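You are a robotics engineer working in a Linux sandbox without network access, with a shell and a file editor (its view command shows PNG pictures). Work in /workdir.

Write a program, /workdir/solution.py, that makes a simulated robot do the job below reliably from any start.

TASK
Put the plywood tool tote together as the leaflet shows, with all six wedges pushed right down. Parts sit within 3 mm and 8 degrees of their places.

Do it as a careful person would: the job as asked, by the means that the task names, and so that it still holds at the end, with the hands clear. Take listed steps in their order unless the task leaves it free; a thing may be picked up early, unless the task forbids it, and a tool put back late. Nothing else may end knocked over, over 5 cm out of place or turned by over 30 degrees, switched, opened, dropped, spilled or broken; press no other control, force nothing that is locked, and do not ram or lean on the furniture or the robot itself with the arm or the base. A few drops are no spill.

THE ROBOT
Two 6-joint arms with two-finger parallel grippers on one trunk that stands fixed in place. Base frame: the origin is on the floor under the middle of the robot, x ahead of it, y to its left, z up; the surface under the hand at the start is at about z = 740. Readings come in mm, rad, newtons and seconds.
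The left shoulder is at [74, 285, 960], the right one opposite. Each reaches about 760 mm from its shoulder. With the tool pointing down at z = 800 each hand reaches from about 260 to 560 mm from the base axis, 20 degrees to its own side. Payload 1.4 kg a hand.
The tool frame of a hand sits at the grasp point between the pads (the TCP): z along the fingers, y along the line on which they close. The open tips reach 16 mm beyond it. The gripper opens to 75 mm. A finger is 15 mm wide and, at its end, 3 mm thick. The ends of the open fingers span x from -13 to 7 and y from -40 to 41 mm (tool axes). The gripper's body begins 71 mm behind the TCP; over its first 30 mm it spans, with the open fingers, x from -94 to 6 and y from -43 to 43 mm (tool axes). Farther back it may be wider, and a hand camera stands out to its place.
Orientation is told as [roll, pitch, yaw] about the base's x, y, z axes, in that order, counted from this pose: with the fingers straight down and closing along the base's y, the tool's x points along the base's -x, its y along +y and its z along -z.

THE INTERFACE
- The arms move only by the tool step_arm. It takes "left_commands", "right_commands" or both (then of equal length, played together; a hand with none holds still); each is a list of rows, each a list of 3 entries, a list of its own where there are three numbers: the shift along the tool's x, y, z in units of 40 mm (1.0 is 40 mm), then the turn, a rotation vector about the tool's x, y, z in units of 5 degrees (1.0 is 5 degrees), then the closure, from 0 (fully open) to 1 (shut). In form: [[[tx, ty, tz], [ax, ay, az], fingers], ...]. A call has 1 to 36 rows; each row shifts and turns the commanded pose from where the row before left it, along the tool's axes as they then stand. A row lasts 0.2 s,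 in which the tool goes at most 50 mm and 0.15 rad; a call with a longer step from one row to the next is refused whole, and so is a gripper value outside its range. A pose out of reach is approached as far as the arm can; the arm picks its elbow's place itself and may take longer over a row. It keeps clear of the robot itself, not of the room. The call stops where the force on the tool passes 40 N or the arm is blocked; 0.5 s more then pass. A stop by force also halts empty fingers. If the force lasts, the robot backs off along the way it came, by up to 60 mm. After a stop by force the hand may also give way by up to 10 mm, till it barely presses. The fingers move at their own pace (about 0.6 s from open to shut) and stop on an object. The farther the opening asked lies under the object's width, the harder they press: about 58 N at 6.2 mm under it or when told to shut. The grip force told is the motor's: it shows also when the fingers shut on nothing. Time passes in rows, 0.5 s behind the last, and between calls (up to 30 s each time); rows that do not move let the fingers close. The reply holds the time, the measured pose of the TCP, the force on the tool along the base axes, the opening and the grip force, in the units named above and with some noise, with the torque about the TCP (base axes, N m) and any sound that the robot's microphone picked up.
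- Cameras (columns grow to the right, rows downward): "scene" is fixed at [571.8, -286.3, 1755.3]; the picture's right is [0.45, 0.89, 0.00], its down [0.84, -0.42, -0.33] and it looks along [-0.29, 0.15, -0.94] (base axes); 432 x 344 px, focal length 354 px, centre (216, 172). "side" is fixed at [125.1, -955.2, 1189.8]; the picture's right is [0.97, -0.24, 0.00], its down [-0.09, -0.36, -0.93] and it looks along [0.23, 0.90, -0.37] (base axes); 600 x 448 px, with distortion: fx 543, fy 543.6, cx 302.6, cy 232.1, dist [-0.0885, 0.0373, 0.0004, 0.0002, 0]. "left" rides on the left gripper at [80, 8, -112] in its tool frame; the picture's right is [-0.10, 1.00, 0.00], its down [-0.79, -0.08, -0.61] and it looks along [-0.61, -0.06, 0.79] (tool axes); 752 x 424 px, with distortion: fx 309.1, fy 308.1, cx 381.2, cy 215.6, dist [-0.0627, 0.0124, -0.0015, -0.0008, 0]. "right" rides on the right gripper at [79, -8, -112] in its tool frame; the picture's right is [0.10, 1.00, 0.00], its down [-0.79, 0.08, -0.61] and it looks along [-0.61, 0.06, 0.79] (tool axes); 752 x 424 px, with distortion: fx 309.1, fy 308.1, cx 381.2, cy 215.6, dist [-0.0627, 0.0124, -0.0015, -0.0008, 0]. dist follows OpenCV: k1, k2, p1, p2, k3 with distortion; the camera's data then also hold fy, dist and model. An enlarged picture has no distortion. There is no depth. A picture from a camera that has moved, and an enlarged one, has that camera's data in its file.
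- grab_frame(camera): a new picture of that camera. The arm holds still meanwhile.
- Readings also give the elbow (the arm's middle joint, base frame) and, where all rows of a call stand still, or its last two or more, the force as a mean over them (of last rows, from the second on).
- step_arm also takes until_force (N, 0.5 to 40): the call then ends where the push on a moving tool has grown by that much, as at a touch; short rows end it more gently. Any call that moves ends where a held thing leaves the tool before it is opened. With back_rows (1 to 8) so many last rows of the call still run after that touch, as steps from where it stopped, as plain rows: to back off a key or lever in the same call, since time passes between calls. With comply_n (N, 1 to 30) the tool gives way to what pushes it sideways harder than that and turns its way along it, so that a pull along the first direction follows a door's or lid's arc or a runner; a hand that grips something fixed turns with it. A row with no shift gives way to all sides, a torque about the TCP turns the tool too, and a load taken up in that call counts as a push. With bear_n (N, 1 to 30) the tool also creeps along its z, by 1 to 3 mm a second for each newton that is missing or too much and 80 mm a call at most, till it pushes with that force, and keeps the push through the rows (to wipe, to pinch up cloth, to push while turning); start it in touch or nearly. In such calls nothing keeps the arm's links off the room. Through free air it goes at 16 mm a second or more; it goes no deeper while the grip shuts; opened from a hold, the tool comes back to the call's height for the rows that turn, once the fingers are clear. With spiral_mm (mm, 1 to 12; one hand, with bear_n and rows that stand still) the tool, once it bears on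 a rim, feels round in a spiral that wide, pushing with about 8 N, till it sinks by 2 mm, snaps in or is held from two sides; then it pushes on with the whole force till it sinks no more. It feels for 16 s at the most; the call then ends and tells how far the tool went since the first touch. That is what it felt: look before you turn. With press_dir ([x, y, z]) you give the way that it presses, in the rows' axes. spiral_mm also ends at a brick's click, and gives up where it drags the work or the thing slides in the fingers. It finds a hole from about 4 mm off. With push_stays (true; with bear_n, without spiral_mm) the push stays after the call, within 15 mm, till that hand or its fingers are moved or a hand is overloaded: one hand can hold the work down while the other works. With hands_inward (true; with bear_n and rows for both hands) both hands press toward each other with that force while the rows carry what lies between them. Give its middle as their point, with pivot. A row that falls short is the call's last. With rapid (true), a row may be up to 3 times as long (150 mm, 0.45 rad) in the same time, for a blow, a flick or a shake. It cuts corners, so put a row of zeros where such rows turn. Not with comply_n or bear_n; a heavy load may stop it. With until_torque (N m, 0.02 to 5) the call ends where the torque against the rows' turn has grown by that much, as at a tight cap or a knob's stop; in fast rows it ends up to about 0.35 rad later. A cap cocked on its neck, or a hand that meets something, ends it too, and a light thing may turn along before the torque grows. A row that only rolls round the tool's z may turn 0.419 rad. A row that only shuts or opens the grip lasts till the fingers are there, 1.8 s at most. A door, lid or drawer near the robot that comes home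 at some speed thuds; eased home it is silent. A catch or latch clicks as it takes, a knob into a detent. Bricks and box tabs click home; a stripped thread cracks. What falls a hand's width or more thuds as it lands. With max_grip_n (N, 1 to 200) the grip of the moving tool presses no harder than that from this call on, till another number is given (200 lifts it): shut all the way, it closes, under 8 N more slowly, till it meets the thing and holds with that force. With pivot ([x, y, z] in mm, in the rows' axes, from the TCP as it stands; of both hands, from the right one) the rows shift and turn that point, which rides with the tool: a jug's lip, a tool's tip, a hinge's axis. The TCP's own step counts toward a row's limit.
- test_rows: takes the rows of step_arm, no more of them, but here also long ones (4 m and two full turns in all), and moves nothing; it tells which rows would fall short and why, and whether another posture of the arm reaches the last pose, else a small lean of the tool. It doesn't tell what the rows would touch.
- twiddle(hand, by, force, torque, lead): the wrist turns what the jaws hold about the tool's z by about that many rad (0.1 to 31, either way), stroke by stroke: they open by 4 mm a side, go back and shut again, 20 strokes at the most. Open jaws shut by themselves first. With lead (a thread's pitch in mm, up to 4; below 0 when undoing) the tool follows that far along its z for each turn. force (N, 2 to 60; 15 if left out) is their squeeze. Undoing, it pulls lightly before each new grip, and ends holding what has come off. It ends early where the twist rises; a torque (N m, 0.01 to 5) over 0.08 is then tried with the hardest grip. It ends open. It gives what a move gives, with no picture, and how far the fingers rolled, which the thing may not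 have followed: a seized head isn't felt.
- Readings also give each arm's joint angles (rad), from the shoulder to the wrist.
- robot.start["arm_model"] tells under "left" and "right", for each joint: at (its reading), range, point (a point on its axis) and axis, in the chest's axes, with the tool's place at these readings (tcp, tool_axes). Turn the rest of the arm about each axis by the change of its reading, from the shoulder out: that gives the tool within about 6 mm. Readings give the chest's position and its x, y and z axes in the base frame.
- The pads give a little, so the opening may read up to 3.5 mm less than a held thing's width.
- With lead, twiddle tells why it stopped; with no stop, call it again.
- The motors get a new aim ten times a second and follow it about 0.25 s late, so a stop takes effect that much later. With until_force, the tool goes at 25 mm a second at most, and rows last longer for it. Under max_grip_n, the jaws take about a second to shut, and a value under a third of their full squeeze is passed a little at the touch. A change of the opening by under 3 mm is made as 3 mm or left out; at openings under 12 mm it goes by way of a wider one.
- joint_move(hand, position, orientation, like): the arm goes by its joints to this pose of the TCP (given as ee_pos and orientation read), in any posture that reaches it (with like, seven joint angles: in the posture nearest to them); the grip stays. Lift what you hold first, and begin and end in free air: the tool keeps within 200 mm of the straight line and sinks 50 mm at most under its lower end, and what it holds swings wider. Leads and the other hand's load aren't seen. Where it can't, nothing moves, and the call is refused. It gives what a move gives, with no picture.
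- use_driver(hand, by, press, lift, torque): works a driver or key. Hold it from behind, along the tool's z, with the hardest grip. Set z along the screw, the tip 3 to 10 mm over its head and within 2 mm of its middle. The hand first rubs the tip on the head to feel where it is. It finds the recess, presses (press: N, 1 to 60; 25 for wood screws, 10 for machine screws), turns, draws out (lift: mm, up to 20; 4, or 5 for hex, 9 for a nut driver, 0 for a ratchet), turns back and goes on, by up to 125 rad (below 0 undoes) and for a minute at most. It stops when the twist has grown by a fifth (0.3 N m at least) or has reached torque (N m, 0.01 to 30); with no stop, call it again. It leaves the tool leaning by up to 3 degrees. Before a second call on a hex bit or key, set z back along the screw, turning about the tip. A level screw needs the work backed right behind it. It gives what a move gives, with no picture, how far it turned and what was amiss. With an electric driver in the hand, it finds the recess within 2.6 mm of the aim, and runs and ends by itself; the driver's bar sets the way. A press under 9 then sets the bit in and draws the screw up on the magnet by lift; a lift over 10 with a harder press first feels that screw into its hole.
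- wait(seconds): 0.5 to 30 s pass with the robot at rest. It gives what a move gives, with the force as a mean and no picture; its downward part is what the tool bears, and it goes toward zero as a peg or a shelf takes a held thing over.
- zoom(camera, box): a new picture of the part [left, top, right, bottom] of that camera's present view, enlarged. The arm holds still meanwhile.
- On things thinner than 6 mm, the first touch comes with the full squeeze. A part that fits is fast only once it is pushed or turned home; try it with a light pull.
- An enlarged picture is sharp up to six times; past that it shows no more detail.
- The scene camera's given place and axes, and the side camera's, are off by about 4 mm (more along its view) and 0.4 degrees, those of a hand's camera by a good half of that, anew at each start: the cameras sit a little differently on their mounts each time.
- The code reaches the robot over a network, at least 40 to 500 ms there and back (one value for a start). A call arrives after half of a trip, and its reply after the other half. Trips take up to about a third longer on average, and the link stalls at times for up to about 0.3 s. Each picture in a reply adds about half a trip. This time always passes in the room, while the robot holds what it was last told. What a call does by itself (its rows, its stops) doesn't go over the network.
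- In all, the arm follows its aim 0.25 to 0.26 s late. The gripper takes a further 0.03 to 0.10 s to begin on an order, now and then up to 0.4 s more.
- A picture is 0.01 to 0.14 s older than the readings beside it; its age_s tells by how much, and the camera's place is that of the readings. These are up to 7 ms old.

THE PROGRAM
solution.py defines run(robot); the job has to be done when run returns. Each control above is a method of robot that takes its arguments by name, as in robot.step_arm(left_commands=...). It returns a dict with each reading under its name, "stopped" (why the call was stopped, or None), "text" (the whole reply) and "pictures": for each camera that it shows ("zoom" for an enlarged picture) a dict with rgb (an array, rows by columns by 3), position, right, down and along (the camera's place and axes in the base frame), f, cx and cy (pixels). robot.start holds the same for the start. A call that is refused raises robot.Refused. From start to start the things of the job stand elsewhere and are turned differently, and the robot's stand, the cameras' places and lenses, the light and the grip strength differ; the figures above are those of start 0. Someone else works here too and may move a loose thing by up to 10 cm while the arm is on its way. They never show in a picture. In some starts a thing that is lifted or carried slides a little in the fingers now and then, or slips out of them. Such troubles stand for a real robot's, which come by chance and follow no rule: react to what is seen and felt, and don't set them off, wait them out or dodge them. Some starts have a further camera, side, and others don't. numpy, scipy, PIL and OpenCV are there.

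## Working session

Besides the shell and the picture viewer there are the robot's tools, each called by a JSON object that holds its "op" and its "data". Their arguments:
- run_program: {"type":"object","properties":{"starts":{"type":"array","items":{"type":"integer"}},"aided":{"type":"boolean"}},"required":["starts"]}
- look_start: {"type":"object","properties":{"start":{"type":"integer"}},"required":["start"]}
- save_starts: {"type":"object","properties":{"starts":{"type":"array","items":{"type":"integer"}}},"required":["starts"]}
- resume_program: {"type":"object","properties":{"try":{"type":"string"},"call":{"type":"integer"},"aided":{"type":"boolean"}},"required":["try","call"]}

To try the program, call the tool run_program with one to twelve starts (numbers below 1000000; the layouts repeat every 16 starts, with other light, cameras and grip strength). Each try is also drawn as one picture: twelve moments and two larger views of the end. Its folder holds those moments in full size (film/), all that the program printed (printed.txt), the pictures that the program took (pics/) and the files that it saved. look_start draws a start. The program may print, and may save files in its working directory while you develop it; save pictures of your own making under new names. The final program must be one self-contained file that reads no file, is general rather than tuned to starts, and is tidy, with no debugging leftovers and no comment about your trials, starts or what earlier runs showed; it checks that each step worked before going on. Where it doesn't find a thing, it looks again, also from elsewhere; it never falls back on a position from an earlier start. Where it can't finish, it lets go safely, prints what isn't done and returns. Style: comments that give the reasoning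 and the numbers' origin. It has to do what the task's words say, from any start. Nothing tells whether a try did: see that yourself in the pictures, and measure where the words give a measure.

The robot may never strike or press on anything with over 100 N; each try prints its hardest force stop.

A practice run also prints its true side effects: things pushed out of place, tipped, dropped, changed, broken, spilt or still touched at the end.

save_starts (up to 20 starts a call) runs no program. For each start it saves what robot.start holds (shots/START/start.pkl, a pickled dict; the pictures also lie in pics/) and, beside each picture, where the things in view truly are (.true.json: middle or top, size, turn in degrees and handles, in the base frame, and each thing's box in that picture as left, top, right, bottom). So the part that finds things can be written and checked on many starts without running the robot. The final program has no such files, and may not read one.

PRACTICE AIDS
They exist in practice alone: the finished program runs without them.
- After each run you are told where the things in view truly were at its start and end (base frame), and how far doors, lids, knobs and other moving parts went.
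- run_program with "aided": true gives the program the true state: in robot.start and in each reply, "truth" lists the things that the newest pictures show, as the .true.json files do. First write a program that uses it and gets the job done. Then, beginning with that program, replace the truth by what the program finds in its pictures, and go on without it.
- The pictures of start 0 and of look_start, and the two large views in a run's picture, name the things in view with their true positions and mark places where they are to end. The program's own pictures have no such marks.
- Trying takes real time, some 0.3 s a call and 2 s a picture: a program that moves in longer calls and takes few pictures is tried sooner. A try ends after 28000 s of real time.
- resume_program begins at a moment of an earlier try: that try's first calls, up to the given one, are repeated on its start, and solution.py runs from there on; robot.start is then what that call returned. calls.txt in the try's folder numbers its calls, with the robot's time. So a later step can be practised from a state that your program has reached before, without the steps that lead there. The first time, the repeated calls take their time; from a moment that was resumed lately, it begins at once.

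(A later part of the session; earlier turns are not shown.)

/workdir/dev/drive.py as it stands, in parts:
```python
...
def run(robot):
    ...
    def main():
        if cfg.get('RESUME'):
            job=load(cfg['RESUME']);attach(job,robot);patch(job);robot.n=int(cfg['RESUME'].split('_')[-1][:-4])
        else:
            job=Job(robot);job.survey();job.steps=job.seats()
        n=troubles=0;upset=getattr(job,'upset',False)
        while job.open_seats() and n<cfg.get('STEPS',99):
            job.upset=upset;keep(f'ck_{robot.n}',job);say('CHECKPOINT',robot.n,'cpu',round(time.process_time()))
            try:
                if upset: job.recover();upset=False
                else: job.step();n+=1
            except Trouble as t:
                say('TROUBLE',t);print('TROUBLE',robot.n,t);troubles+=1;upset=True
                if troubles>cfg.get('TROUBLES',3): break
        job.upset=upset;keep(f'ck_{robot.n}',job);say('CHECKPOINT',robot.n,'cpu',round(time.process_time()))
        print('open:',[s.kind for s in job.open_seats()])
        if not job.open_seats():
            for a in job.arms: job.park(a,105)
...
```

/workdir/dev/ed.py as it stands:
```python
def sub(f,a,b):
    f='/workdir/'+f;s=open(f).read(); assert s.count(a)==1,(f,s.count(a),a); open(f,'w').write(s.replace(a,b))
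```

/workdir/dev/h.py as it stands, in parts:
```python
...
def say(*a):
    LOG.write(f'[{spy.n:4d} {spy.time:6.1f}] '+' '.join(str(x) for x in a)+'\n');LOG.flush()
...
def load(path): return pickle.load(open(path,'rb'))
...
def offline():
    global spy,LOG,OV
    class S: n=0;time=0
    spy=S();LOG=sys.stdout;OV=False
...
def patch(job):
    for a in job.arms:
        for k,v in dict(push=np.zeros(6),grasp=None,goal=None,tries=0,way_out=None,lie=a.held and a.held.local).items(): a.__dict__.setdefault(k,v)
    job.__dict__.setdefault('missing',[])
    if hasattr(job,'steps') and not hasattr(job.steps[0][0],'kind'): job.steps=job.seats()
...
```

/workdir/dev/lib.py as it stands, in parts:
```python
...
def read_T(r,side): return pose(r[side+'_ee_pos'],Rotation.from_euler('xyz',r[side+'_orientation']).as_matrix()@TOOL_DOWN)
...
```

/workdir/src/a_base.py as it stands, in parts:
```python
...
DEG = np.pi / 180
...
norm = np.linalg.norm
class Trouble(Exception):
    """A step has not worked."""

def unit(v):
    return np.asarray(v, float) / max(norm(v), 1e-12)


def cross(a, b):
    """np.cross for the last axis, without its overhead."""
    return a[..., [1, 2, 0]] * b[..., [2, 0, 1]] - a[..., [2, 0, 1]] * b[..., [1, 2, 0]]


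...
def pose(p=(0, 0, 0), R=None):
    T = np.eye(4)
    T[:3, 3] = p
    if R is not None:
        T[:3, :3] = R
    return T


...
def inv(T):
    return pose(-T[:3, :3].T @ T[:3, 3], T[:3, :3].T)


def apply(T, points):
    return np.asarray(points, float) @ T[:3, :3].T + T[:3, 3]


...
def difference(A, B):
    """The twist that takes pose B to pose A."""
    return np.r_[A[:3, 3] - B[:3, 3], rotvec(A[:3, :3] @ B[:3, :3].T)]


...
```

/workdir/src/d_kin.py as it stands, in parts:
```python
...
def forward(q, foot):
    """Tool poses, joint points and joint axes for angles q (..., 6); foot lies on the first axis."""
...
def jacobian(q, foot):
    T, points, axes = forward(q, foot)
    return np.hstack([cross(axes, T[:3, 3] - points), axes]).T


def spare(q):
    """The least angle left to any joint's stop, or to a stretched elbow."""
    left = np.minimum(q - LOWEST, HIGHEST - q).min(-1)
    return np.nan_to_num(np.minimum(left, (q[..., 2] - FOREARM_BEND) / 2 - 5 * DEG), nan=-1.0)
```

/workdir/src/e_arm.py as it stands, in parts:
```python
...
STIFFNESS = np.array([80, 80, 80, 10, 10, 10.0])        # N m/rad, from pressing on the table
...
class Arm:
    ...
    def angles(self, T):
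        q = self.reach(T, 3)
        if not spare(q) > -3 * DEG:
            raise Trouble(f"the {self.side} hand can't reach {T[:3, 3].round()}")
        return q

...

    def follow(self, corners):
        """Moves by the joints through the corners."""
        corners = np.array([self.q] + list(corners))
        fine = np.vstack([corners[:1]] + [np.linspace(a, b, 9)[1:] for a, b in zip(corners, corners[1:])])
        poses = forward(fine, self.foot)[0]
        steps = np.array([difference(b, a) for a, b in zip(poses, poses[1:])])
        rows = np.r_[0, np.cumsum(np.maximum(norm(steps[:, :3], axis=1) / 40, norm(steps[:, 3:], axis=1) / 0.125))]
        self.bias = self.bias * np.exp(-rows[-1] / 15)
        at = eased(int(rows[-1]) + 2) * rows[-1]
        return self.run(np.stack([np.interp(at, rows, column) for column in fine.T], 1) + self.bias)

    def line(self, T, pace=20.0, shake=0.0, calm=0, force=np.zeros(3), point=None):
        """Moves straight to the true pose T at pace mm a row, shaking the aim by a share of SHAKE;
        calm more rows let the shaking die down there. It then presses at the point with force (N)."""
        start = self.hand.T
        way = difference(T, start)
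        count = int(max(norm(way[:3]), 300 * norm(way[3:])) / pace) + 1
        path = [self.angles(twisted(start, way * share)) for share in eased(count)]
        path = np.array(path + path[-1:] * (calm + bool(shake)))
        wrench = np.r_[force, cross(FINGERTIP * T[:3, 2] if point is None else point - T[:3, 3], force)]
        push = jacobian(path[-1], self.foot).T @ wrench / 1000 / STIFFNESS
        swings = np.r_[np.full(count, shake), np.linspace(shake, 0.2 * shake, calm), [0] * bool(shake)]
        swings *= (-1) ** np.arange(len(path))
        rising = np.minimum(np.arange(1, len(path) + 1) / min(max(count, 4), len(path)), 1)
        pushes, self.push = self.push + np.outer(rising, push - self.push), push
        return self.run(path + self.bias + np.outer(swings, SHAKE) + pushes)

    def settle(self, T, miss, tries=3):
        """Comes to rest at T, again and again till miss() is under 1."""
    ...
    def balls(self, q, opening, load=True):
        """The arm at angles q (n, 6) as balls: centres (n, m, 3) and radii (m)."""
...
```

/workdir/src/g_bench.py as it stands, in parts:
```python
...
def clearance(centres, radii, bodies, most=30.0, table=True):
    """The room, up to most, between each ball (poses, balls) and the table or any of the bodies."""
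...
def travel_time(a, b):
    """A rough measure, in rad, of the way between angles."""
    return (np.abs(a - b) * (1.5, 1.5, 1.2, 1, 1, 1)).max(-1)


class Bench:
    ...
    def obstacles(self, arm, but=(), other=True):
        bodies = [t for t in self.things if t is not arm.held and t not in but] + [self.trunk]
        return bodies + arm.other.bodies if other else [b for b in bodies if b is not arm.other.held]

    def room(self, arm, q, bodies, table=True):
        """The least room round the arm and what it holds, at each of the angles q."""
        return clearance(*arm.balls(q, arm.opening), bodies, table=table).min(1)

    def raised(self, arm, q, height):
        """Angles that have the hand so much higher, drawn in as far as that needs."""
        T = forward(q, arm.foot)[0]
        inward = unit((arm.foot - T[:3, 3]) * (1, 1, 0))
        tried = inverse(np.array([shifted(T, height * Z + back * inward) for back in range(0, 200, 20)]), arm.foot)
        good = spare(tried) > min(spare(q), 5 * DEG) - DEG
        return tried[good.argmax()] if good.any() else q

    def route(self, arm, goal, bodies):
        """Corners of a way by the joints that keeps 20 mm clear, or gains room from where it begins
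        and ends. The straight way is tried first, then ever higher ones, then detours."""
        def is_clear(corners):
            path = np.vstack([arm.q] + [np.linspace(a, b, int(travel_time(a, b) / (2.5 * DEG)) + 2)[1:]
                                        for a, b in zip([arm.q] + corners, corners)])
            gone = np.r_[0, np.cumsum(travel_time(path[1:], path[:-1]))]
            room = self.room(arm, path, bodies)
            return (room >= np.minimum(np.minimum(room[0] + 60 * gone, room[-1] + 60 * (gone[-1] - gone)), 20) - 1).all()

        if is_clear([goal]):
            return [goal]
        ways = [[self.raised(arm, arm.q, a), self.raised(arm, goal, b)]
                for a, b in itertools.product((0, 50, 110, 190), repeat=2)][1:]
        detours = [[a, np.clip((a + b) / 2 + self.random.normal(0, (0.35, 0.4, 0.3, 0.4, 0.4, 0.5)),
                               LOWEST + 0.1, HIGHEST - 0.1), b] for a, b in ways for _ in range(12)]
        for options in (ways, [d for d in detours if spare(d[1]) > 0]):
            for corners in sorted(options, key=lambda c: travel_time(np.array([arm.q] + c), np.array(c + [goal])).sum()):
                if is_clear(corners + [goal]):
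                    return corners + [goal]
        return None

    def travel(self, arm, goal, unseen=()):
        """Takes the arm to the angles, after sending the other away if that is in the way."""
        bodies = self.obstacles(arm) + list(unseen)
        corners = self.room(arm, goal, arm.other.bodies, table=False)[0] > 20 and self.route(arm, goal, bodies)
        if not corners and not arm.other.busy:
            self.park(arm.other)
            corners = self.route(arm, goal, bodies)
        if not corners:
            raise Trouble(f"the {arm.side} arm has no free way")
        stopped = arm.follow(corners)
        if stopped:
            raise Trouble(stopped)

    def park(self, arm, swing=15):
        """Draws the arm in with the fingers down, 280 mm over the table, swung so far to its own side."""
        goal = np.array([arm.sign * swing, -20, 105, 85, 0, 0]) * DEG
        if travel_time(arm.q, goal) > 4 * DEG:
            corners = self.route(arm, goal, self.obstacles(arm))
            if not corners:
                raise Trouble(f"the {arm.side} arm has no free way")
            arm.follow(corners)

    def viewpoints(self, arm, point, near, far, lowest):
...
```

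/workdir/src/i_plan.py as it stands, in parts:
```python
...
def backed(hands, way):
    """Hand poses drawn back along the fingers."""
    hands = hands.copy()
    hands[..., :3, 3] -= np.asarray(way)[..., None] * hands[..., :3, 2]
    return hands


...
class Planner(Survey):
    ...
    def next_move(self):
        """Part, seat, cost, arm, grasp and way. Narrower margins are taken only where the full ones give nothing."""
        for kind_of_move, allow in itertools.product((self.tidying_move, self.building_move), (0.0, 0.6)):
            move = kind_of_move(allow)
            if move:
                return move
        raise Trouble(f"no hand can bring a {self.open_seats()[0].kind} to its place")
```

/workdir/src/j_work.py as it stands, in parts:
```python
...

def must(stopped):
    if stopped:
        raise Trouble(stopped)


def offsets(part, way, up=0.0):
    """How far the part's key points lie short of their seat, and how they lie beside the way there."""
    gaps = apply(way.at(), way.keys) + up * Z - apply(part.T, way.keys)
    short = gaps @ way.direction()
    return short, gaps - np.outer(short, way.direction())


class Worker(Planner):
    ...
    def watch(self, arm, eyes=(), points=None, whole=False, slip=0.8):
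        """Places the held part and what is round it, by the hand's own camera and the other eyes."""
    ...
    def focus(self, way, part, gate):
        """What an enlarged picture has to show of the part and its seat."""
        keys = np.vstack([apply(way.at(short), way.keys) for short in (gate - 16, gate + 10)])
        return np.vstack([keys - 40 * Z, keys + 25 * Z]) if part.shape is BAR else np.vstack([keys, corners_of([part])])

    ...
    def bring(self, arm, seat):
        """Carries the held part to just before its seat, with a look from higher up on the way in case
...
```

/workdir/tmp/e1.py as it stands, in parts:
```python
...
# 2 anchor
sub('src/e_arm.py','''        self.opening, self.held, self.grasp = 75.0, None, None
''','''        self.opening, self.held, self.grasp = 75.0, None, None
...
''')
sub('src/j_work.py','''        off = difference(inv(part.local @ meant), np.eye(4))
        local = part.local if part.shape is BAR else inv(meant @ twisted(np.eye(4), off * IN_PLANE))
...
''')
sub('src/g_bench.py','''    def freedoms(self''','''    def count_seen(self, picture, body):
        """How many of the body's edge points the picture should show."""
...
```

```bash
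cd /workdir; cat > sl <<'E'
#!/bin/bash
# sl run [from] : very short log
W=130 /workdir/lg $1 ${2:-0} | grep -v -e "in hand" -e CHECKP -e " gap " -e "take miss" -e " way " | sed -e 's/\[\[/[/;s/\]\]/]/;s/doubt with other/d/' | awk '{ if ($0 ~ / at \[/ && $0 !~ /left at/) {s=$0; sub(/.* at /,"",s); sub(/\] .*/,"]",s); printf "%s", s} else if ($0 ~ /left at/) {s=$0; sub(/.*left at /,"",s); sub(/\] .*\(/,"] (",s); printf " left%s", s} else if ($0 ~ /\] d /) {s=$0; sub(/.*\] d /,"",s); printf " d%s ", s} else {printf "\n%s ", $0}}' | cut -c1-${C:-300}; echo
E
chmod +x sl; ./lg 023_start2 73 | grep -v "in hand" | head -24; echo; ./lg 023_start3 45 | grep -v "in hand"| head -40; echo; ./lg 023_start7 100
```

```text
[ 73 120.8] at [26.] [[0.2, 0.1, 0.0]] [ 0.1 0. -0.1]
[ 75 124.4] at [21.2] [[-1.1, 3.0, 0.0]] [-0.2 -0.8 -0.5]
[ 79 132.5] at [28.7] [[-1.1, 1.7, 0.0]] [-0.7 -0.2 0.1]
[ 82 138.1] at [27.1] [[0.3, -0.8, 0.0]] [0.4 0.1 0.1]
[ 84 141.7] at [21.] [[-1.2, 3.2, 0.0]] [-0.5 -0.7 -0.4]
[ 88 149.9] at [28.1] [[0.0, 1.7, 0.0]] [-0.5 0.2 -0.2]
[ 90 153.0] at [27.5] [[-0.3, -0.8, 0.0]] [-0.1 0. -0.1]
[ 92 156.6] at [21.2] [[-2.9, 2.7, 0.0]] [-0.8 -0.8 -0.3]
[ 96 164.6] at [28.1] [[-2.1, 3.2, 0.0]] [-0.4 -0.3 0.2]
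[ 98 167.8] at [27.5] [[0.3, 0.9, 0.0]] [0. 0.3 0. ]
[ 100 171.4] at [21.] [[-3.3, 5.0, 0.0]] [-0.9 -1.4 -0.2]
[ 104 179.5] at [27.3] [[-3.9, 1.9, 0.0]] [-0.2 -0.2 0. ]
[ 107 185.2] at [27.3] [[-1.4, -0.2, 0.0]] [0. 0.2 0.3]
[ 109 188.8] at [21.1] [[-3.8, 2.5, 0.0]] [-0.6 -0.9 -0.3]
[ 112 194.7] at [27.] [[1.6, -0.3, 0.0]] [-0.1 0.3 0. ]
[ 114 198.2] at [21.1] [[-1.5, 4.0, 0.0]] [-0.9 -1. -0.1]
[ 114 198.2] TROUBLE the wedge doesn't go in
[ 114 198.2] CHECKPOINT 114 cpu 18
[ 123 211.1] CHECKPOINT 123 cpu 19
[ 127 224.5] way block left 0.0 ask 0.0
[ 129 224.5] at [41.2] [[1.2, 5.3, 0.0]] [-0.2 -0.3 -0.7]
[ 133 233.6] at [26.2] [[1.9, -0.8, 0.0]] [0.1 1. 0.3]
[ 136 239.2] at [27.4] [[1.6, -0.7, 0.0]] [0.1 0. 0. ]
[ 140 247.2] at [26.7] [[-0.0, 0.8, 0.0]] [-0.1 -0.1 -0. ]

[ 45 54.9] at [0.4] [[0.3, -0.6, 0.0]] [0.3 0.1 0. ]
[ 49 59.1] left at [0.3] [[0.2, -0.8, 0.0]] [ 0.4 -0.2 -0.2] (41, 1.0)
[ 49 59.1] CHECKPOINT 49 cpu 10
[ 49 59.1] ===== block [69. 0. 28.] part [200. 169. 761.] left 2.5 left 0.0 ask 0.0 lean 10 w 16.0
[ 56 67.6] take miss 0.43 [-0.41 -0.56 -1.06 0.19 -0.12 -0.31]
[ 57 69.1] gap 14.9
[ 59 71.2] CHECKPOINT 59 cpu 11
[ 63 78.1] way block left 0.0 ask 0.0
[ 65 78.1] at [38.6] [[3.3, 0.3, 0.0]] [-0.1 0.7 0.3]
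[ 67 81.5] at [26.7] [[1.5, -0.4, 0.0]] [ 0.1 -0. 0.1]
[ 71 88.9] at [26.8] [[-0.4, 0.7, 0.0]] [ 0.2 -0.1 0.2]
[ 73 92.1] at [20.9] [[0.5, 2.4, 0.0]] [-0.6 -0.3 0.3]
[ 75 94.8] at [27.2] [[0.6, 0.5, 0.0]] [-0. -0.1 0.3]
[ 76 97.8] !! stopped: stopped in row 8 (left hand): the held thing left the tool; the commanded pose is now the measured one
[ 77 98.8] TROUBLE stopped in row 8 (left hand): the held thing left the tool; the commanded pose is now the measured one
[ 77 98.8] CHECKPOINT 77 cpu 13
[ 92 118.9] CHECKPOINT 92 cpu 14
[ 92 118.9] ===== block [69. 0. 28.] part [265. 214. 761.] left 0.8 left 0.0 ask 0.0 lean 5 w 12.0
[ 99 131.9] take miss 0.41 [ 0.25 0.44 1.02 -0.13 0.18 -0.31]
[ 100 133.5] gap 10.8
[ 102 135.7] CHECKPOINT 102 cpu 16
[ 106 140.6] way block left 0.0 ask 0.0
[ 108 140.6] at [46.5] [[1.5, 3.8, 0.0]] [ 0. -0.5 0.1]
[ 109 144.2] TROUBLE the hand has met something
[ 109 144.2] CHECKPOINT 109 cpu 17
[ 117 150.2] CHECKPOINT 117 cpu 18
[ 121 159.3] way block left 0.0 ask 0.0
[ 123 159.3] at [46.5] [[2.2, 4.6, 0.0]] [-0.8 0.4 0.3]
[ 124 163.0] TROUBLE the hand has met something
[ 124 163.0] CHECKPOINT 124 cpu 19

[ 100 143.6] in hand [ 0.9 0.1 -1.3 0.7 1. 0.3] (148, 0.87)
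[ 100 143.6] at [0. 0.3] [[0.0, -0.5, 0.9], [-0.0, -0.5, 1.1]] [0.1 0.9 0.3]
[ 105 149.3] left at [-0.1 0.3] [[0.0, -0.3, 0.9], [0.0, -0.3, 0.9]] [0. 0.9 0.4] (175, 0.85)
[ 107 153.5] CHECKPOINT 107 cpu 18
[ 107 153.5] ===== wedge [-116. -30. 36.] part [388. -35. 768.] right 4.9 left 0.0 ask 0.0 lean 35 w 16.0
[ 108 182.5] TROUBLE the right arm has no free way
[ 108 182.5] CHECKPOINT 108 cpu 50
[ 109 192.0] TROUBLE the right arm has no free way
[ 109 192.0] CHECKPOINT 109 cpu 58
[ 109 192.0] TROUBLE the right arm has no free way
[ 109 192.0] CHECKPOINT 109 cpu 66
```

```bash
cd /workdir; ls runs/023_start2/ck* runs/023_start3/ck*
```

```text
runs/023_start2/ck_114.pkl
runs/023_start2/ck_123.pkl
runs/023_start2/ck_180.pkl
runs/023_start2/ck_188.pkl
runs/023_start2/ck_19.pkl
runs/023_start2/ck_208.pkl
runs/023_start2/ck_221.pkl
runs/023_start2/ck_270.pkl
runs/023_start2/ck_29.pkl
runs/023_start2/ck_49.pkl
runs/023_start2/ck_61.pkl
runs/023_start3/ck_102.pkl
runs/023_start3/ck_109.pkl
runs/023_start3/ck_117.pkl
runs/023_start3/ck_124.pkl
runs/023_start3/ck_23.pkl
runs/023_start3/ck_33.pkl
runs/023_start3/ck_49.pkl
runs/023_start3/ck_59.pkl
runs/023_start3/ck_77.pkl
runs/023_start3/ck_92.pkl
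```

```bash
cd /workdir/runs/023_start3; ls film | head -20; ls pics | sed -n 1,200p | awk -F_ '$1>=74 && $1<=100' | grep png | tr '\n' ' '; sed -n '/^\[  77/,/^\[ 102/p' log.txt | cut -c1-170; grep "=====" log.txt | cut -c1-100
```

```text
00_0s.png
01_14s.png
02_26s.png
03_43s.png
04_55s.png
05_76s.png
06_87s.png
07_107s.png
08_114s.png
09_134s.png
10_150s.png
11_163s.png
074_zoom.png 076_left.png 077_zoom.png 080_zoom.png 085_zoom.png 088_zoom.png 090_zoom.png 098_scene.png 099_zoom.png 100_zoom.png [  77   98.8] TROUBLE stopped in row 8 (left hand): the held thing left the tool; the commanded pose is now the measured one
[  77   98.8] CHECKPOINT 77 cpu 13
[  82  110.8]   fit 0082_0 s 0.1s block:[0.1,1.2,0.0][0.0,0.0,0.1] rest:[0.9,0.7,0.0][0.0,0.0,0.1] | flo317/91 wed51/20
[  83  110.8]   fit 0083_1 s 0.1s  | flo178/90 blo75/100 wed51/20
[  84  110.8]   fit 0084_2 s 0.1s  | flo85/98 res67/97
[  85  110.8]   fit 0085_3 s 0.1s holde:[-1.4,-0.5,0.0][0.0,0.0,0.1] | flo102/86 hol189/91
[  86  110.8]   fit 0086_4 s 0.1s holde:[0.0,1.3,0.0][0.0,0.0,-0.5] | flo112/83 hol171/59 sid170/59 div121/40
[  91  118.9]   fit 0091_5 l 0.1s left:[-0.4,1.2,-0.4][-0.2,-0.4,0.1] | flo143/89 wed53/26
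[  92  118.9] CHECKPOINT 92 cpu 14
[  92  118.9] ===== block [69.  0. 28.] part [265. 214. 761.] left 0.8 left 0.0 ask 0.0 lean 5 w 12.0
[  95  125.9]   fit 0095_6 ll 0.2s rest:[-1.0,0.6,0.0][0.0,0.0,-0.0] wedge:[1.1,0.3,0.0][0.0,0.0,-0.0] | flo203/89 wed53/11
[  97  129.0]   fit 0097_7 l 0.1s floor:[0.3,1.0,0.0][0.0,0.0,-0.2] | flo23/78
[  99  131.9]   fit 0099_8 l 0.1s  | flo30/83
[  99  131.9] take miss 0.41 [ 0.25  0.44  1.02 -0.13  0.18 -0.31]
[ 100  133.5] gap 10.8
[ 102  135.7]   fit 0102_9 l 0.1s  | flo46/80 wed48/100
[  23   26.1] ===== block [115.   0.  28.] part [198.  77. 761.] left 2.1 left 0.0 ask 0.0 lean 15 w
[  49   59.1] ===== block [69.  0. 28.] part [200. 169. 761.] left 2.5 left 0.0 ask 0.0 lean 10 w 16
[  92  118.9] ===== block [69.  0. 28.] part [265. 214. 761.] left 0.8 left 0.0 ask 0.0 lean 5 w 12.
```

```bash
cd /workdir/runs/023_start3; grep -n "wed[0-9]*/[0-5][0-9]\b" log.txt | cut -c1-40,100-260 | head -5; python3 -c "
import cv2,numpy as np,glob
fs=sorted(glob.glob('o*.jpg'))
print([f for f in fs][:40])
ims=[cv2.imread(glob.glob(f'o{n:04d}_*')[-1])[:421,:752] for n in (52,65,75,91)]
cv2.imwrite('/workdir/tmp/a.jpg',cv2.resize(np.vstack([np.hstack(ims[:2]),np.hstack(ims[2:])]),None,fx=.8,fy=.8,interpolation=cv2.INTER_AREA))"
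```

```text
19:[  36   43.4]   fit 0036_3 ll 0.3s  |
22:[  39   45.9]   fit 0039_4 ll 0.3s  |
38:[  52   61.4]   fit 0052_9 ll 0.2s  |
39:[  54   64.4]   fit 0054_0 l 0.0s  | 
40:[  56   67.6]   fit 0056_1 l 0.0s  | 
['o0004_1.jpg', 'o0005_2.jpg', 'o0006_3.jpg', 'o0007_4.jpg', 'o0011_5.jpg', 'o0011_6.jpg', 'o0019_7.jpg', 'o0023_8.jpg', 'o0026_9.jpg', 'o0028_0.jpg', 'o0030_1.jpg', 'o0033_2.jpg', 'o0036_3.jpg', 'o0039_4.jpg', 'o0041_5.jpg', 'o0043_6.jpg', 'o0045_7.jpg', 'o0049_8.jpg', 'o0052_9.jpg', 'o0054_0.jpg', 'o0056_1.jpg', 'o0059_2.jpg', 'o0059_3.jpg', 'o0062_4.jpg', 'o0065_5.jpg', 'o0067_6.jpg', 'o0071_7.jpg', 'o0073_8.jpg', 'o0075_9.jpg', 'o0082_0.jpg', 'o0083_1.jpg', 'o0084_2.jpg', 'o0085_3.jpg', 'o0086_4.jpg', 'o0091_5.jpg', 'o0095_6.jpg', 'o0097_7.jpg', 'o0099_8.jpg', 'o0102_9.jpg', 'o0105_0.jpg']
```

View /workdir/tmp/a.jpg

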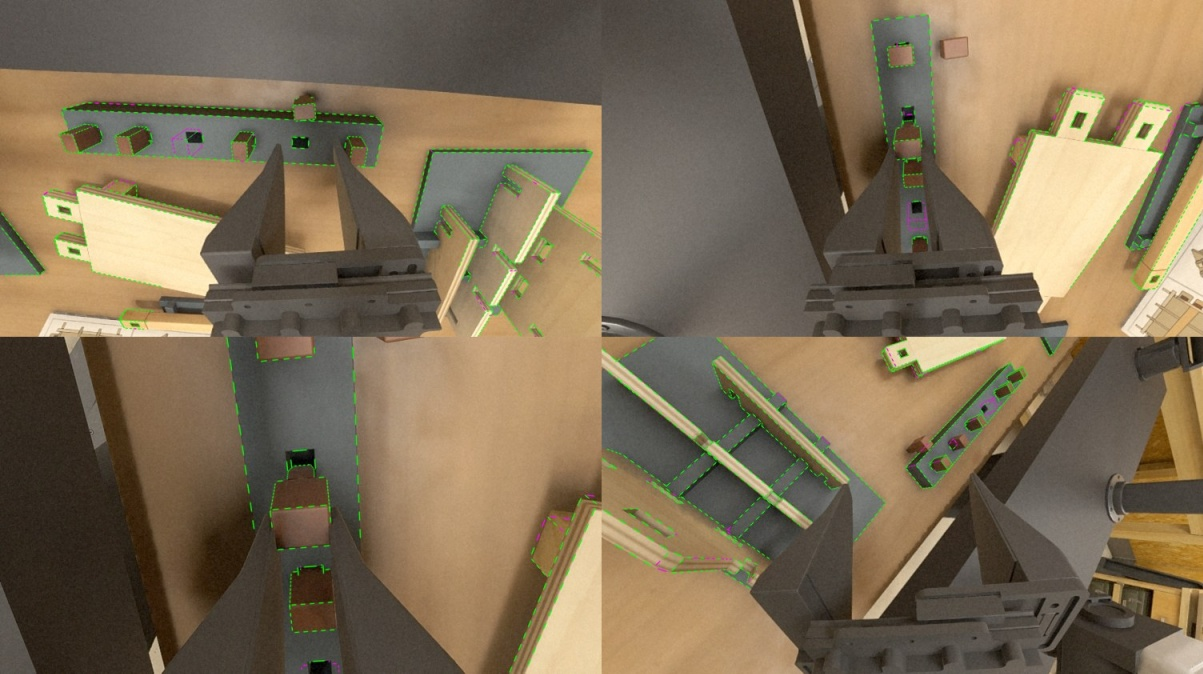

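```bash
cd /workdir; cat > dev/t17.py <<'E'
from h import *
offline()
b=load('/workdir/runs/023_start7/ck_108.pkl');patch(b)
t0=time.time()
part,seat,c,arm,g,way=b.next_move();print(time.time()-t0)
arm.opening=g['width']+GAPE
goal=arm.angles(backed(part.T@g['T'],g['depth']+HOVER))
print(arm.side,arm.q/DEG,goal/DEG,arm.other.q/DEG)
for name,q in(('start',arm.q),('goal',goal),('r50',b.raised(arm,goal,50)),('r110',b.raised(arm,goal,110)),('r190',b.raised(arm,goal,190))):
    print(name,q/DEG,[(t.name,round(r,1)) for t in b.obstacles(arm) for r in [b.room(arm,q,[t],table=False)[0]] if r<30])
print((part.T@g['T']).round(2))
E
cd dev; python3 t17.py; cd ..; sed -n '/^\[  7[1-6]/p' runs/023_start5/log.txt | cut -c1-200; cd dev; python3 -c "
from h import *
for n,name,k,r in load('/workdir/runs/023_start5/calls.pkl'):
    if 72<=n<=76 and name!='grab_frame': print(n,name,r['right_ee_pos'],r['right_orientation'],r['right_wrist_force'],r['right_finger_gap'],r['left_ee_pos'],len(k.get('right_commands',[])))
"
```

```text
17.75846219062805
right [ 42.22  40.48  94.32   4.15 -24.59   5.68] [ 16.22  34.66 108.35  31.65  33.18 102.76] [ 14.59 -20.36 106.06  83.99   0.68  -0.59]
start [ 42.22  40.48  94.32   4.15 -24.59   5.68] [('end', np.float64(10.8))]
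goal [ 16.22  34.66 108.35  31.65  33.18 102.76] [('end', np.float64(18.4)), ('wedge', np.float64(25.4)), ('wedge', np.float64(28.9))]
r50 [ 16.22  28.52 104.79  41.34  33.18 102.76] []
r110 [ 16.22  23.34  97.68  53.64  33.18 102.76] []
r190 [ 16.22  20.68  82.95  71.02  33.18 102.76] []
[[ -0.1    0.99  -0.08 389.76]
 [  0.81   0.12   0.57 -47.39]
 [  0.57  -0.01  -0.82 797.1 ]
 [  0.     0.     0.     1.  ]]
[  71   98.0]   way end left 0 ask 0.0
[  73  101.7]   fit 0073_5 r 0.2s rest:[-1.6,-0.7,0.0][0.0,0.0,-0.2] left:[1.0,0.4,-0.9][0.1,0.0,0.0] right:[-0.8,0.5,0.6][0.1,-0.0,0.1] | flo165/95
[  73  101.7] doubt with other 0.24584460228593488
[  75  106.0]   !! stopped: stopped in row 5 (right hand): the arm was blocked (hand on something outside); the commanded pose is now the measured one
[  76  106.9] TROUBLE stopped in row 5 (right hand): the arm was blocked (hand on something outside); the commanded pose is now the measured one
[  76  106.9] CHECKPOINT 76 cpu 15
72 step_arm [379.7, 150.7, 830.4] [0.483, -0.499, 0.028] [-0.1, -0.3, 0.6] 0.0 [365.7, 290.3, 850.1] 7
74 step_arm [381.7, 155.8, 808.9] [0.499, -0.515, 0.021] [-0.6, 0.5, 1.4] 0.0 [365.4, 290.3, 849.8] 6
75 step_arm [380.7, 156.6, 804.5] [0.508, -0.516, 0.016] [0.1, 0.4, 0.4] 0.0 [365.0, 290.1, 849.9] 5
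76 joint_move [380.0, 154.4, 803.4] [0.497, -0.51, 0.019] [-0.2, -0.9, -1.0] 0.0 [365.0, 290.1, 849.8] 0
```

```bash
cd /workdir/dev; cat > t18.py <<'E'
"""largest commanded-vs-read offsets"""
from h import *
out=[]
for d in sys.argv[1:]:
  for f in glob.glob(f'/workdir/runs/{d}*/calls.pkl'):
    aim={}
    for n,name,k,r in load(f):
        for side in('left','right'):
            if side not in aim and side+'_ee_pos' in r and name!='step_arm': pass
            if name=='joint_move' and k['hand']==side: aim[side]=pose(k['position'],Rotation.from_euler('xyz',k['orientation']).as_matrix()@TOOL_DOWN)
            if name=='step_arm' and side+'_commands' in k:
                if side not in aim:
                    st=pickle.load(open(f'/workdir/shots/{int(f.split("start")[1].split("/")[0])%16}/start.pkl','rb'));aim[side]=read_T(st,side)
                for t,a,_ in k[side+'_commands']: aim[side]=aim[side]@pose(np.array(t)*40,rot(np.array(a)*5*DEG))
                dd=difference(aim[side],read_T(r,side))
                out.append((norm(dd[:3]).round(1),(norm(dd[3:])/DEG).round(1),f.split('/')[3],n,side,r[side+'_wrist_force'],(r['stopped'] or '')[:50]))
for o in sorted(out,key=lambda o:-o[0])[:14]: print(*o)
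E
python3 t18.py 023_start5 022_start7
```

```text
123.1 20.8 023_start5 75 right [0.1, 0.4, 0.4] stopped in row 5 (right hand): the arm was blocked
109.1 17.5 022_start7 85 right [-1.1, -0.1, 16.0] 
100.4 17.1 023_start5 95 right [-0.9, 1.4, 14.0] 
87.5 16.3 023_start5 156 right [1.0, 1.3, 10.8] 
75.7 13.4 022_start7 35 left [-0.8, 0.1, 14.5] 
72.3 11.4 022_start7 130 right [0.5, 0.2, 10.7] 
68.7 11.7 023_start5 199 right [0.1, 1.4, 10.1] 
67.3 12.2 022_start7 157 right [1.6, -0.1, 13.1] 
49.9 7.5 022_start7 220 left [1.0, 0.2, 11.6] 
38.3 7.2 023_start5 36 left [0.1, -0.8, 12.6] 
37.9 7.6 022_start7 49 right [-0.9, -5.8, 1.9] 
35.6 6.0 023_start5 636 left [1.7, -0.2, 12.4] 
34.1 6.3 023_start5 259 left [-0.4, 0.2, 9.6] 
33.7 7.0 023_start5 49 right [1.0, -4.3, 0.0] 
```

```bash
cd /workdir; cat > tmp/e2.py <<'E'
import sys;sys.path.insert(0,'/workdir/dev')
from ed import sub
sub('src/e_arm.py','''        push = jacobian(path[-1], self.foot).T @ wrench / 1000 / STIFFNESS
''','''        J = jacobian(path[-1], self.foot)
        push = J.T @ wrench / 1000 / STIFFNESS
        # The soft wrist needs an aim far beyond the touch; at 120 mm or 20 degrees the robot calls it blocked.
        push /= max(1, norm(J[:3] @ push) / 85, norm(J[3:] @ push) / (14 * DEG))
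''')
sub('src/e_arm.py','''    def follow(self, corners):
        """Moves by the joints through the corners."""
''','''    def follow(self, corners, room):
        """Moves by the joints through the corners. The arm trails by over a row and so cuts
        them; that is why it goes more slowly where room(angles) is scarce."""
''')
sub('src/e_arm.py','''        rows = np.r_[0, np.cumsum(np.maximum(norm(steps[:, :3], axis=1) / 40, norm(steps[:, 3:], axis=1) / 0.125))]
''','''        rows = np.maximum(norm(steps[:, :3], axis=1) / 40, norm(steps[:, 3:], axis=1) / 0.125)
        rows = np.r_[0, np.cumsum(rows / np.clip(room((fine[1:] + fine[:-1]) / 2) / 30, 0.3, 1))]
''')
sub('src/g_bench.py','''    def route(self, arm, goal, bodies):
        """Corners of a way by the joints that keeps 20 mm clear, or gains room from where it begins
        and ends. The straight way is tried first, then ever higher ones, then detours."""
        def is_clear(corners):
            path = np.vstack([arm.q] + [np.linspace(a, b, int(travel_time(a, b) / (2.5 * DEG)) + 2)[1:]
                                        for a, b in zip([arm.q] + corners, corners)])
            gone = np.r_[0, np.cumsum(travel_time(path[1:], path[:-1]))]
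            room = self.room(arm, path, bodies)
            return (room >= np.minimum(np.minimum(room[0] + 60 * gone, room[-1] + 60 * (gone[-1] - gone)), 20) - 1).all()

        if is_clear([goal]):
            return [goal]
        ways = [[self.raised(arm, arm.q, a), self.raised(arm, goal, b)]
                for a, b in itertools.product((0, 50, 110, 190), repeat=2)][1:]
        detours = [[a, np.clip((a + b) / 2 + self.random.normal(0, (0.35, 0.4, 0.3, 0.4, 0.4, 0.5)),
                               LOWEST + 0.1, HIGHEST - 0.1), b] for a, b in ways for _ in range(12)]
        for options in (ways, [d for d in detours if spare(d[1]) > 0]):
            for corners in sorted(options, key=lambda c: travel_time(np.array([arm.q] + c), np.array(c + [goal])).sum()):
                if is_clear(corners + [goal]):
                    return corners + [goal]
        return None
''','''    def escape(self, arm, q, bodies):
        """Steps of a few mm out of a tight place, each the best of many for room and height, till 45 mm are free."""
        def merit(qs):
            room = clearance(*arm.balls(qs, arm.opening), bodies, 50).min(1)
            return room + 0.25 * forward(qs, arm.foot)[0][:, 2, 3], room

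        steps = [q]
        while len(steps) < 25 and merit(steps[-1][None])[1][0] < 45:
            tried = steps[-1] + self.random.uniform(-1, 1, (120, 6)) * np.array([1, 1, 1.5, 2, 2, 3]) * DEG
            tried = np.vstack([steps[-1], tried[spare(tried) > min(spare(steps[-1]), 3 * DEG)]])
            steps.append(tried[merit(tried)[0].argmax()])
        return steps

    def is_clear(self, arm, corners, bodies):
        """Whether the way through the corners keeps 20 mm clear, or gains room from where it begins and ends."""
        path = np.vstack([corners[0]] + [np.linspace(a, b, int(travel_time(a, b) / (2.5 * DEG)) + 2)[1:]
                                         for a, b in zip(corners, corners[1:])])
        gone = np.r_[0, np.cumsum(travel_time(path[1:], path[:-1]))]
        room = self.room(arm, path, bodies)
        return (room >= np.minimum(np.minimum(room[0] + 60 * gone, room[-1] + 60 * (gone[-1] - gone)), 20) - 1).all()

    def route(self, arm, goal, bodies):
        """Corners of a free way by the joints, or None. The straight way is tried first, then ever
        higher ones; then the same from outside the tight places at either end, and with detours."""
        if self.is_clear(arm, [arm.q, goal], bodies):
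            return [goal]
        for tight in (False, True):
            out, back = (self.escape(arm, q, bodies) if tight else [q] for q in (arm.q, goal))
            ways = [[out[-1], self.raised(arm, out[-1], a), self.raised(arm, back[-1], b), back[-1]]
                    for a, b in itertools.product((0, 50, 110, 190), repeat=2)]
            detours = [way[:2] + [(way[1] + way[2]) / 2 + self.random.normal(0, (0.35, 0.4, 0.3, 0.4, 0.4, 0.5))] + way[2:]
                       for way in ways * 12 * tight]
            for options in (ways, [way for way in detours if spare(way[2]) > 0.1]):
                for way in sorted(options, key=lambda w: travel_time(np.array(w[1:]), np.array(w[:-1])).sum()):
                    if self.is_clear(arm, way, bodies):
                        return out[1:] + way[1:-1] + back[::-1]
        return None

    def go_by(self, arm, corners):
        if not corners:
            raise Trouble(f"the {arm.side} arm has no free way")
        must(arm.follow(corners, lambda qs: self.room(arm, qs, self.obstacles(arm))))
''')
sub('src/g_bench.py','''        if not corners:
            raise Trouble(f"the {arm.side} arm has no free way")
        stopped = arm.follow(corners)
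        if stopped:
            raise Trouble(stopped)
''','''        self.go_by(arm, corners)
''')
sub('src/g_bench.py','''            corners = self.route(arm, goal, self.obstacles(arm))
            if not corners:
                raise Trouble(f"the {arm.side} arm has no free way")
            arm.follow(corners)
''','''            self.go_by(arm, self.route(arm, goal, self.obstacles(arm)))
''')
sub('src/j_work.py','''def must(stopped):
    if stopped:
        raise Trouble(stopped)


''','')
sub('src/a_base.py','''def unit(v):''','''def must(stopped):
    """Moves return why they were stopped, or None."""
    if stopped:
        raise Trouble(stopped)


def unit(v):''')
sub('dev/drive.py',"        n=troubles=0;","        if cfg.get('EXP'): exec(open(cfg['EXP']).read(),{**vars(h),'job':job,'robot':robot});return\n        n=troubles=0;")
E
python3 tmp/e2.py; cat >> dev/t17.py <<'E'
t0=time.time();r=b.route(arm,goal,b.obstacles(arm));print(time.time()-t0,len(r));print(np.array(r)/DEG);print(b.room(arm,np.array(r),b.obstacles(arm)))
E
cd dev; python3 t17.py | tail -n +11 | cut -c1-200
cat > exp1.py <<'E'
arm=[a for a in job.arms if a.held][0];part=arm.held
way=job.bring(arm,arm.goal);gate=21
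def hand(short): return way.at(short)@inv(part.local)
def miss(): return norm(offsets(part,way)[1],axis=1).max()/1.1
def look():
    job.watch(arm,[],job.focus(way,part,gate));s,b=offsets(part,way);return s[0],(b@way.on.T[:3,:3])[0,:2]
V=[(4,.8,16),(1.2,1.0,9),(1.2,1.3,9),(2,1.6,9)]
for rep in range(5):
    for pace,shake,deep in V:
        for _ in range(3):
            arm.settle(hand(gate+6),miss);s0,b0=look()
            if miss()<1: break
        arm.line(hand(gate-deep),pace,shake,3)
        s,b=offsets(part,way);s=s[0];b=(b@way.on.T[:3,:3])[0,:2]
        say('RES',pace,shake,'from',round(s0,1),b0.round(1),'to',round(s,1),b.round(1),'IN' if s<gate-3 else 'miss')
        arm.line(hand(gate+8),4,.8)
E
cat > cfg.py <<'E'
OV=False
RESUME='/workdir/runs/023_start2/ck_61.pkl'
EXP='/workdir/dev/exp1.py'
E
```

```text
 [  0.     0.     0.     1.  ]]
1.0347390174865723 12
[[ 42.89  39.63  93.21   2.29 -23.13   3.55]
 [ 43.34  38.89  91.84   2.36 -21.76   3.13]
 [ 44.14  38.41  91.49   0.78 -21.04   2.81]
 [ 44.75  37.48  90.06  -0.96 -21.88   2.87]
 [ 44.75  31.85  73.37  21.36 -21.88   2.87]
 [ 14.11  24.45 108.48  48.93  41.13  97.01]
 [ 14.11  30.6  112.48  38.77  41.13  97.01]
 [ 14.98  31.43 112.07  36.84  39.75  99.56]
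 [ 15.72  32.41 110.93  35.59  37.88 101.89]
 [ 16.54  32.98 110.95  33.82  36.52 100.75]
 [ 16.72  33.7  109.58  32.18  35.12 101.93]
 [ 16.22  34.66 108.35  31.65  33.18 102.76]]
[19.81 26.19 30.   30.   30.   30.   30.   30.   30.   30.   25.31 18.41]
```

{"op": "resume_program", "data": {"try": "023_start2", "call": 61}}

```text
start 2: the program ran to its end; ended at 371 s after 128 calls; force stops 0; side effects: tote wedge4 is still touched; picture: runs/024_start2/film.png
truly, at the start (base frame, mm): tote floor middle [516.0, 42.0, 758.0], turned -99.0 degrees; handle bar middle [644.0, 66.0, 767.0], turned -91.0 degrees; tote end middle [517.0, 422.0, 824.0], turned 1.0 degrees; tote side middle [518.0, 367.0, 776.0], turned 1.0 degrees; tote divider middle [520.0, 312.0, 776.0], turned 1.0 degrees; tote end middle [514.0, -370.0, 824.0], turned -1.0 degrees; tote side middle [515.0, -315.0, 776.0], turned -1.0 degrees; tote divider middle [515.0, -260.0, 776.0], turned -1.0 degrees; wedge middle [370.0, 145.0, 770.0], turned -90.0 degrees; wedge middle [336.0, 127.0, 763.0], turned 123.0 degrees; wedge middle [370.0, 53.0, 770.0], turned -90.0 degrees; wedge middle [370.0, 7.0, 770.0], turned -90.0 degrees; wedge middle [404.0, -19.0, 763.0], turned -177.0 degrees; wedge middle [403.0, -108.0, 763.0], turned -58.0 degrees; wedge block middle [370.0, 30.0, 754.0], turned -90.0 degrees; left panel holder middle [518.0, 367.0, 752.0], turned -89.0 degrees
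truly, at the end (base frame, mm): tote floor middle [516.0, 42.0, 758.0], turned -99.0 degrees; handle bar middle [644.0, 66.0, 767.0], turned -91.0 degrees; tote end middle [517.0, 422.0, 824.0], turned 1.0 degrees; tote side middle [518.0, 367.0, 776.0], turned 1.0 degrees; tote divider middle [520.0, 312.0, 776.0], turned 1.0 degrees; tote end middle [514.0, -370.0, 824.0], turned -1.0 degrees; tote side middle [515.0, -315.0, 776.0], turned -1.0 degrees; tote divider middle [515.0, -260.0, 776.0], turned -1.0 degrees; wedge middle [368.0, 148.0, 770.0], turned -91.0 degrees; wedge middle [366.0, 103.0, 770.0], turned 88.0 degrees; wedge middle [366.0, 57.0, 770.0], turned -91.0 degrees; wedge middle [365.0, 11.0, 770.0], turned -91.0 degrees; wedge middle [360.0, -82.0, 794.0], turned -91.0 degrees; wedge middle [403.0, -108.0, 763.0], turned -58.0 degrees; wedge block middle [366.0, 34.0, 754.0], turned -91.0 degrees; right panel holder middle [515.0, -315.0, 752.0], turned -91.0 degrees
```

```bash
cd /workdir; grep RES $(ls -d runs/024*)/log.txt | cut -c15- | sort -s -k2,3 | sed 's/  */ /g'
```

```text
RES 1.2 1.0 from 25.7 [-0.1 -0.6] to 20.8 [-2.2 1.3] miss
RES 1.2 1.0 from 27.2 [-0.3 0.7] to 20.7 [-1.9 3.3] miss
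RES 1.2 1.0 from 27.6 [-1. -0.2] to 21.0 [-4.1 3.5] miss
RES 1.2 1.0 from 26.4 [ 0.8 -0.5] to 21.2 [-1.1 3.3] miss
RES 1.2 1.0 from 26.9 [ 0.4 -0.9] to 21.1 [-2.5 1.7] miss
RES 1.2 1.3 from 27.1 [ 0.4 -0.2] to 20.9 [-1.7 2.8] miss
RES 1.2 1.3 from 26.2 [0.3 0.1] to 11.3 [0.8 0.9] IN
RES 1.2 1.3 from 27.9 [-0.7 0.8] to 13.2 [-0.5 1.3] IN
RES 1.2 1.3 from 26.8 [-0.1 -0.3] to 14.2 [0.3 1. ] IN
RES 1.2 1.3 from 27.5 [-0.2 0.4] to 14.0 [-1.2 0.9] IN
RES 2 1.6 from 27.2 [-0.6 -0.7] to 21.2 [-4. 1.9] miss
RES 2 1.6 from 26.6 [-0.2 -0.2] to 11.6 [ 0.2 -1. ] IN
RES 2 1.6 from 26.6 [0.6 0.9] to 11.8 [-0.3 -1.5] IN
RES 2 1.6 from 27.8 [-0.5 0.2] to 12.6 [0. 0.7] IN
RES 2 1.6 from 28.0 [0.7 0.7] to 21.4 [-4. 5.9] miss
RES 4 0.8 from 25.6 [ 0.3 -0.6] to 6.9 [0.6 1.1] IN
RES 4 0.8 from 27.8 [-0.1 -0.4] to 20.9 [-4.2 4.3] miss
RES 4 0.8 from 27.4 [-0.9 0.5] to 21.1 [-3.5 2.8] miss
RES 4 0.8 from 26.0 [ 0.7 -0.4] to 7.5 [-1. 0.5] IN
RES 4 0.8 from 27.1 [0.1 0.7] to 21.1 [-1.4 3.3] miss
```

```bash
cd /workdir/dev; cat > exp1.py <<'E'
arm=[a for a in job.arms if a.held][0];part=arm.held
way=job.bring(arm,arm.goal);gate=21
def hand(short): return way.at(short)@inv(part.local)
def miss(): return norm(offsets(part,way)[1],axis=1).max()/1.1
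def now():
    s,b=offsets(part,way);return np.r_[(b@way.on.T[:3,:3])[0,:2],s[0]]
say('RES q',(arm.q/DEG).round(),'dq',((arm.angles(hand(40))-arm.angles(hand(46)))/DEG).round(2))
J=jacobian(arm.q,arm.foot);tip=apply(part.T,-SHANK*Z);Jt=(J[:3]+cross(J[3:].T,tip-arm.hand.T[:3,3]).T)*DEG
say('RES J',(-way.on.T[:3,:3].T@Jt).round(1).tolist())
V=[(1.2,0),(1.2,1.0),(1.2,1.3),(1.2,1.6)]
for rep in range(4):
    for pace,shake in V:
        arm.settle(hand(46),miss);a=now();qa=arm.q-arm.angles(hand(46))
        arm.line(hand(40),pace,shake,0)
        say('RES',pace,shake,(a-(0,0,46)).round(1),(now()-(0,0,40)).round(1),(qa/DEG).round(2),((arm.q-arm.angles(hand(40)))/DEG).round(2))
E
```

```text
(no output)
```

{"op": "resume_program", "data": {"try": "023_start2", "call": 61}}

```text
start 2: the program ran to its end; ended at 222 s after 52 calls; force stops 0; side effects: tote wedge4 is still touched; picture: runs/025_start2/film.png
truly, at the start (base frame, mm): tote floor middle [516.0, 42.0, 758.0], turned -99.0 degrees; handle bar middle [644.0, 66.0, 767.0], turned -91.0 degrees; tote end middle [517.0, 422.0, 824.0], turned 1.0 degrees; tote side middle [518.0, 367.0, 776.0], turned 1.0 degrees; tote divider middle [520.0, 312.0, 776.0], turned 1.0 degrees; tote end middle [514.0, -370.0, 824.0], turned -1.0 degrees; tote side middle [515.0, -315.0, 776.0], turned -1.0 degrees; tote divider middle [515.0, -260.0, 776.0], turned -1.0 degrees; wedge middle [370.0, 145.0, 770.0], turned -90.0 degrees; wedge middle [336.0, 127.0, 763.0], turned 123.0 degrees; wedge middle [370.0, 53.0, 770.0], turned -90.0 degrees; wedge middle [370.0, 7.0, 770.0], turned -90.0 degrees; wedge middle [404.0, -19.0, 763.0], turned -177.0 degrees; wedge middle [403.0, -108.0, 763.0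], turned -58.0 degrees; wedge block middle [370.0, 30.0, 754.0], turned -90.0 degrees; left panel holder middle [518.0, 367.0, 752.0], turned -89.0 degrees
truly, at the end (base frame, mm): tote floor middle [516.0, 42.0, 758.0], turned -99.0 degrees; handle bar middle [644.0, 66.0, 767.0], turned -91.0 degrees; tote end middle [517.0, 422.0, 824.0], turned 1.0 degrees; tote side middle [518.0, 367.0, 776.0], turned 1.0 degrees; tote divider middle [520.0, 312.0, 776.0], turned 1.0 degrees; tote end middle [514.0, -370.0, 824.0], turned -1.0 degrees; tote side middle [515.0, -315.0, 776.0], turned -1.0 degrees; tote divider middle [515.0, -260.0, 776.0], turned -1.0 degrees; wedge middle [368.0, 145.0, 770.0], turned -90.0 degrees; wedge middle [368.0, 100.0, 770.0], turned 90.0 degrees; wedge middle [369.0, 53.0, 770.0], turned -90.0 degrees; wedge middle [369.0, 7.0, 770.0], turned -90.0 degrees; wedge middle [372.0, -86.0, 813.0], turned -89.0 degrees; wedge middle [403.0, -108.0, 763.0], turned -58.0 degrees; wedge block middle [369.0, 30.0, 754.0], turned -90.0 degrees; right panel holder middle [515.0, -315.0, 752.0], turned -91.0 degrees
```

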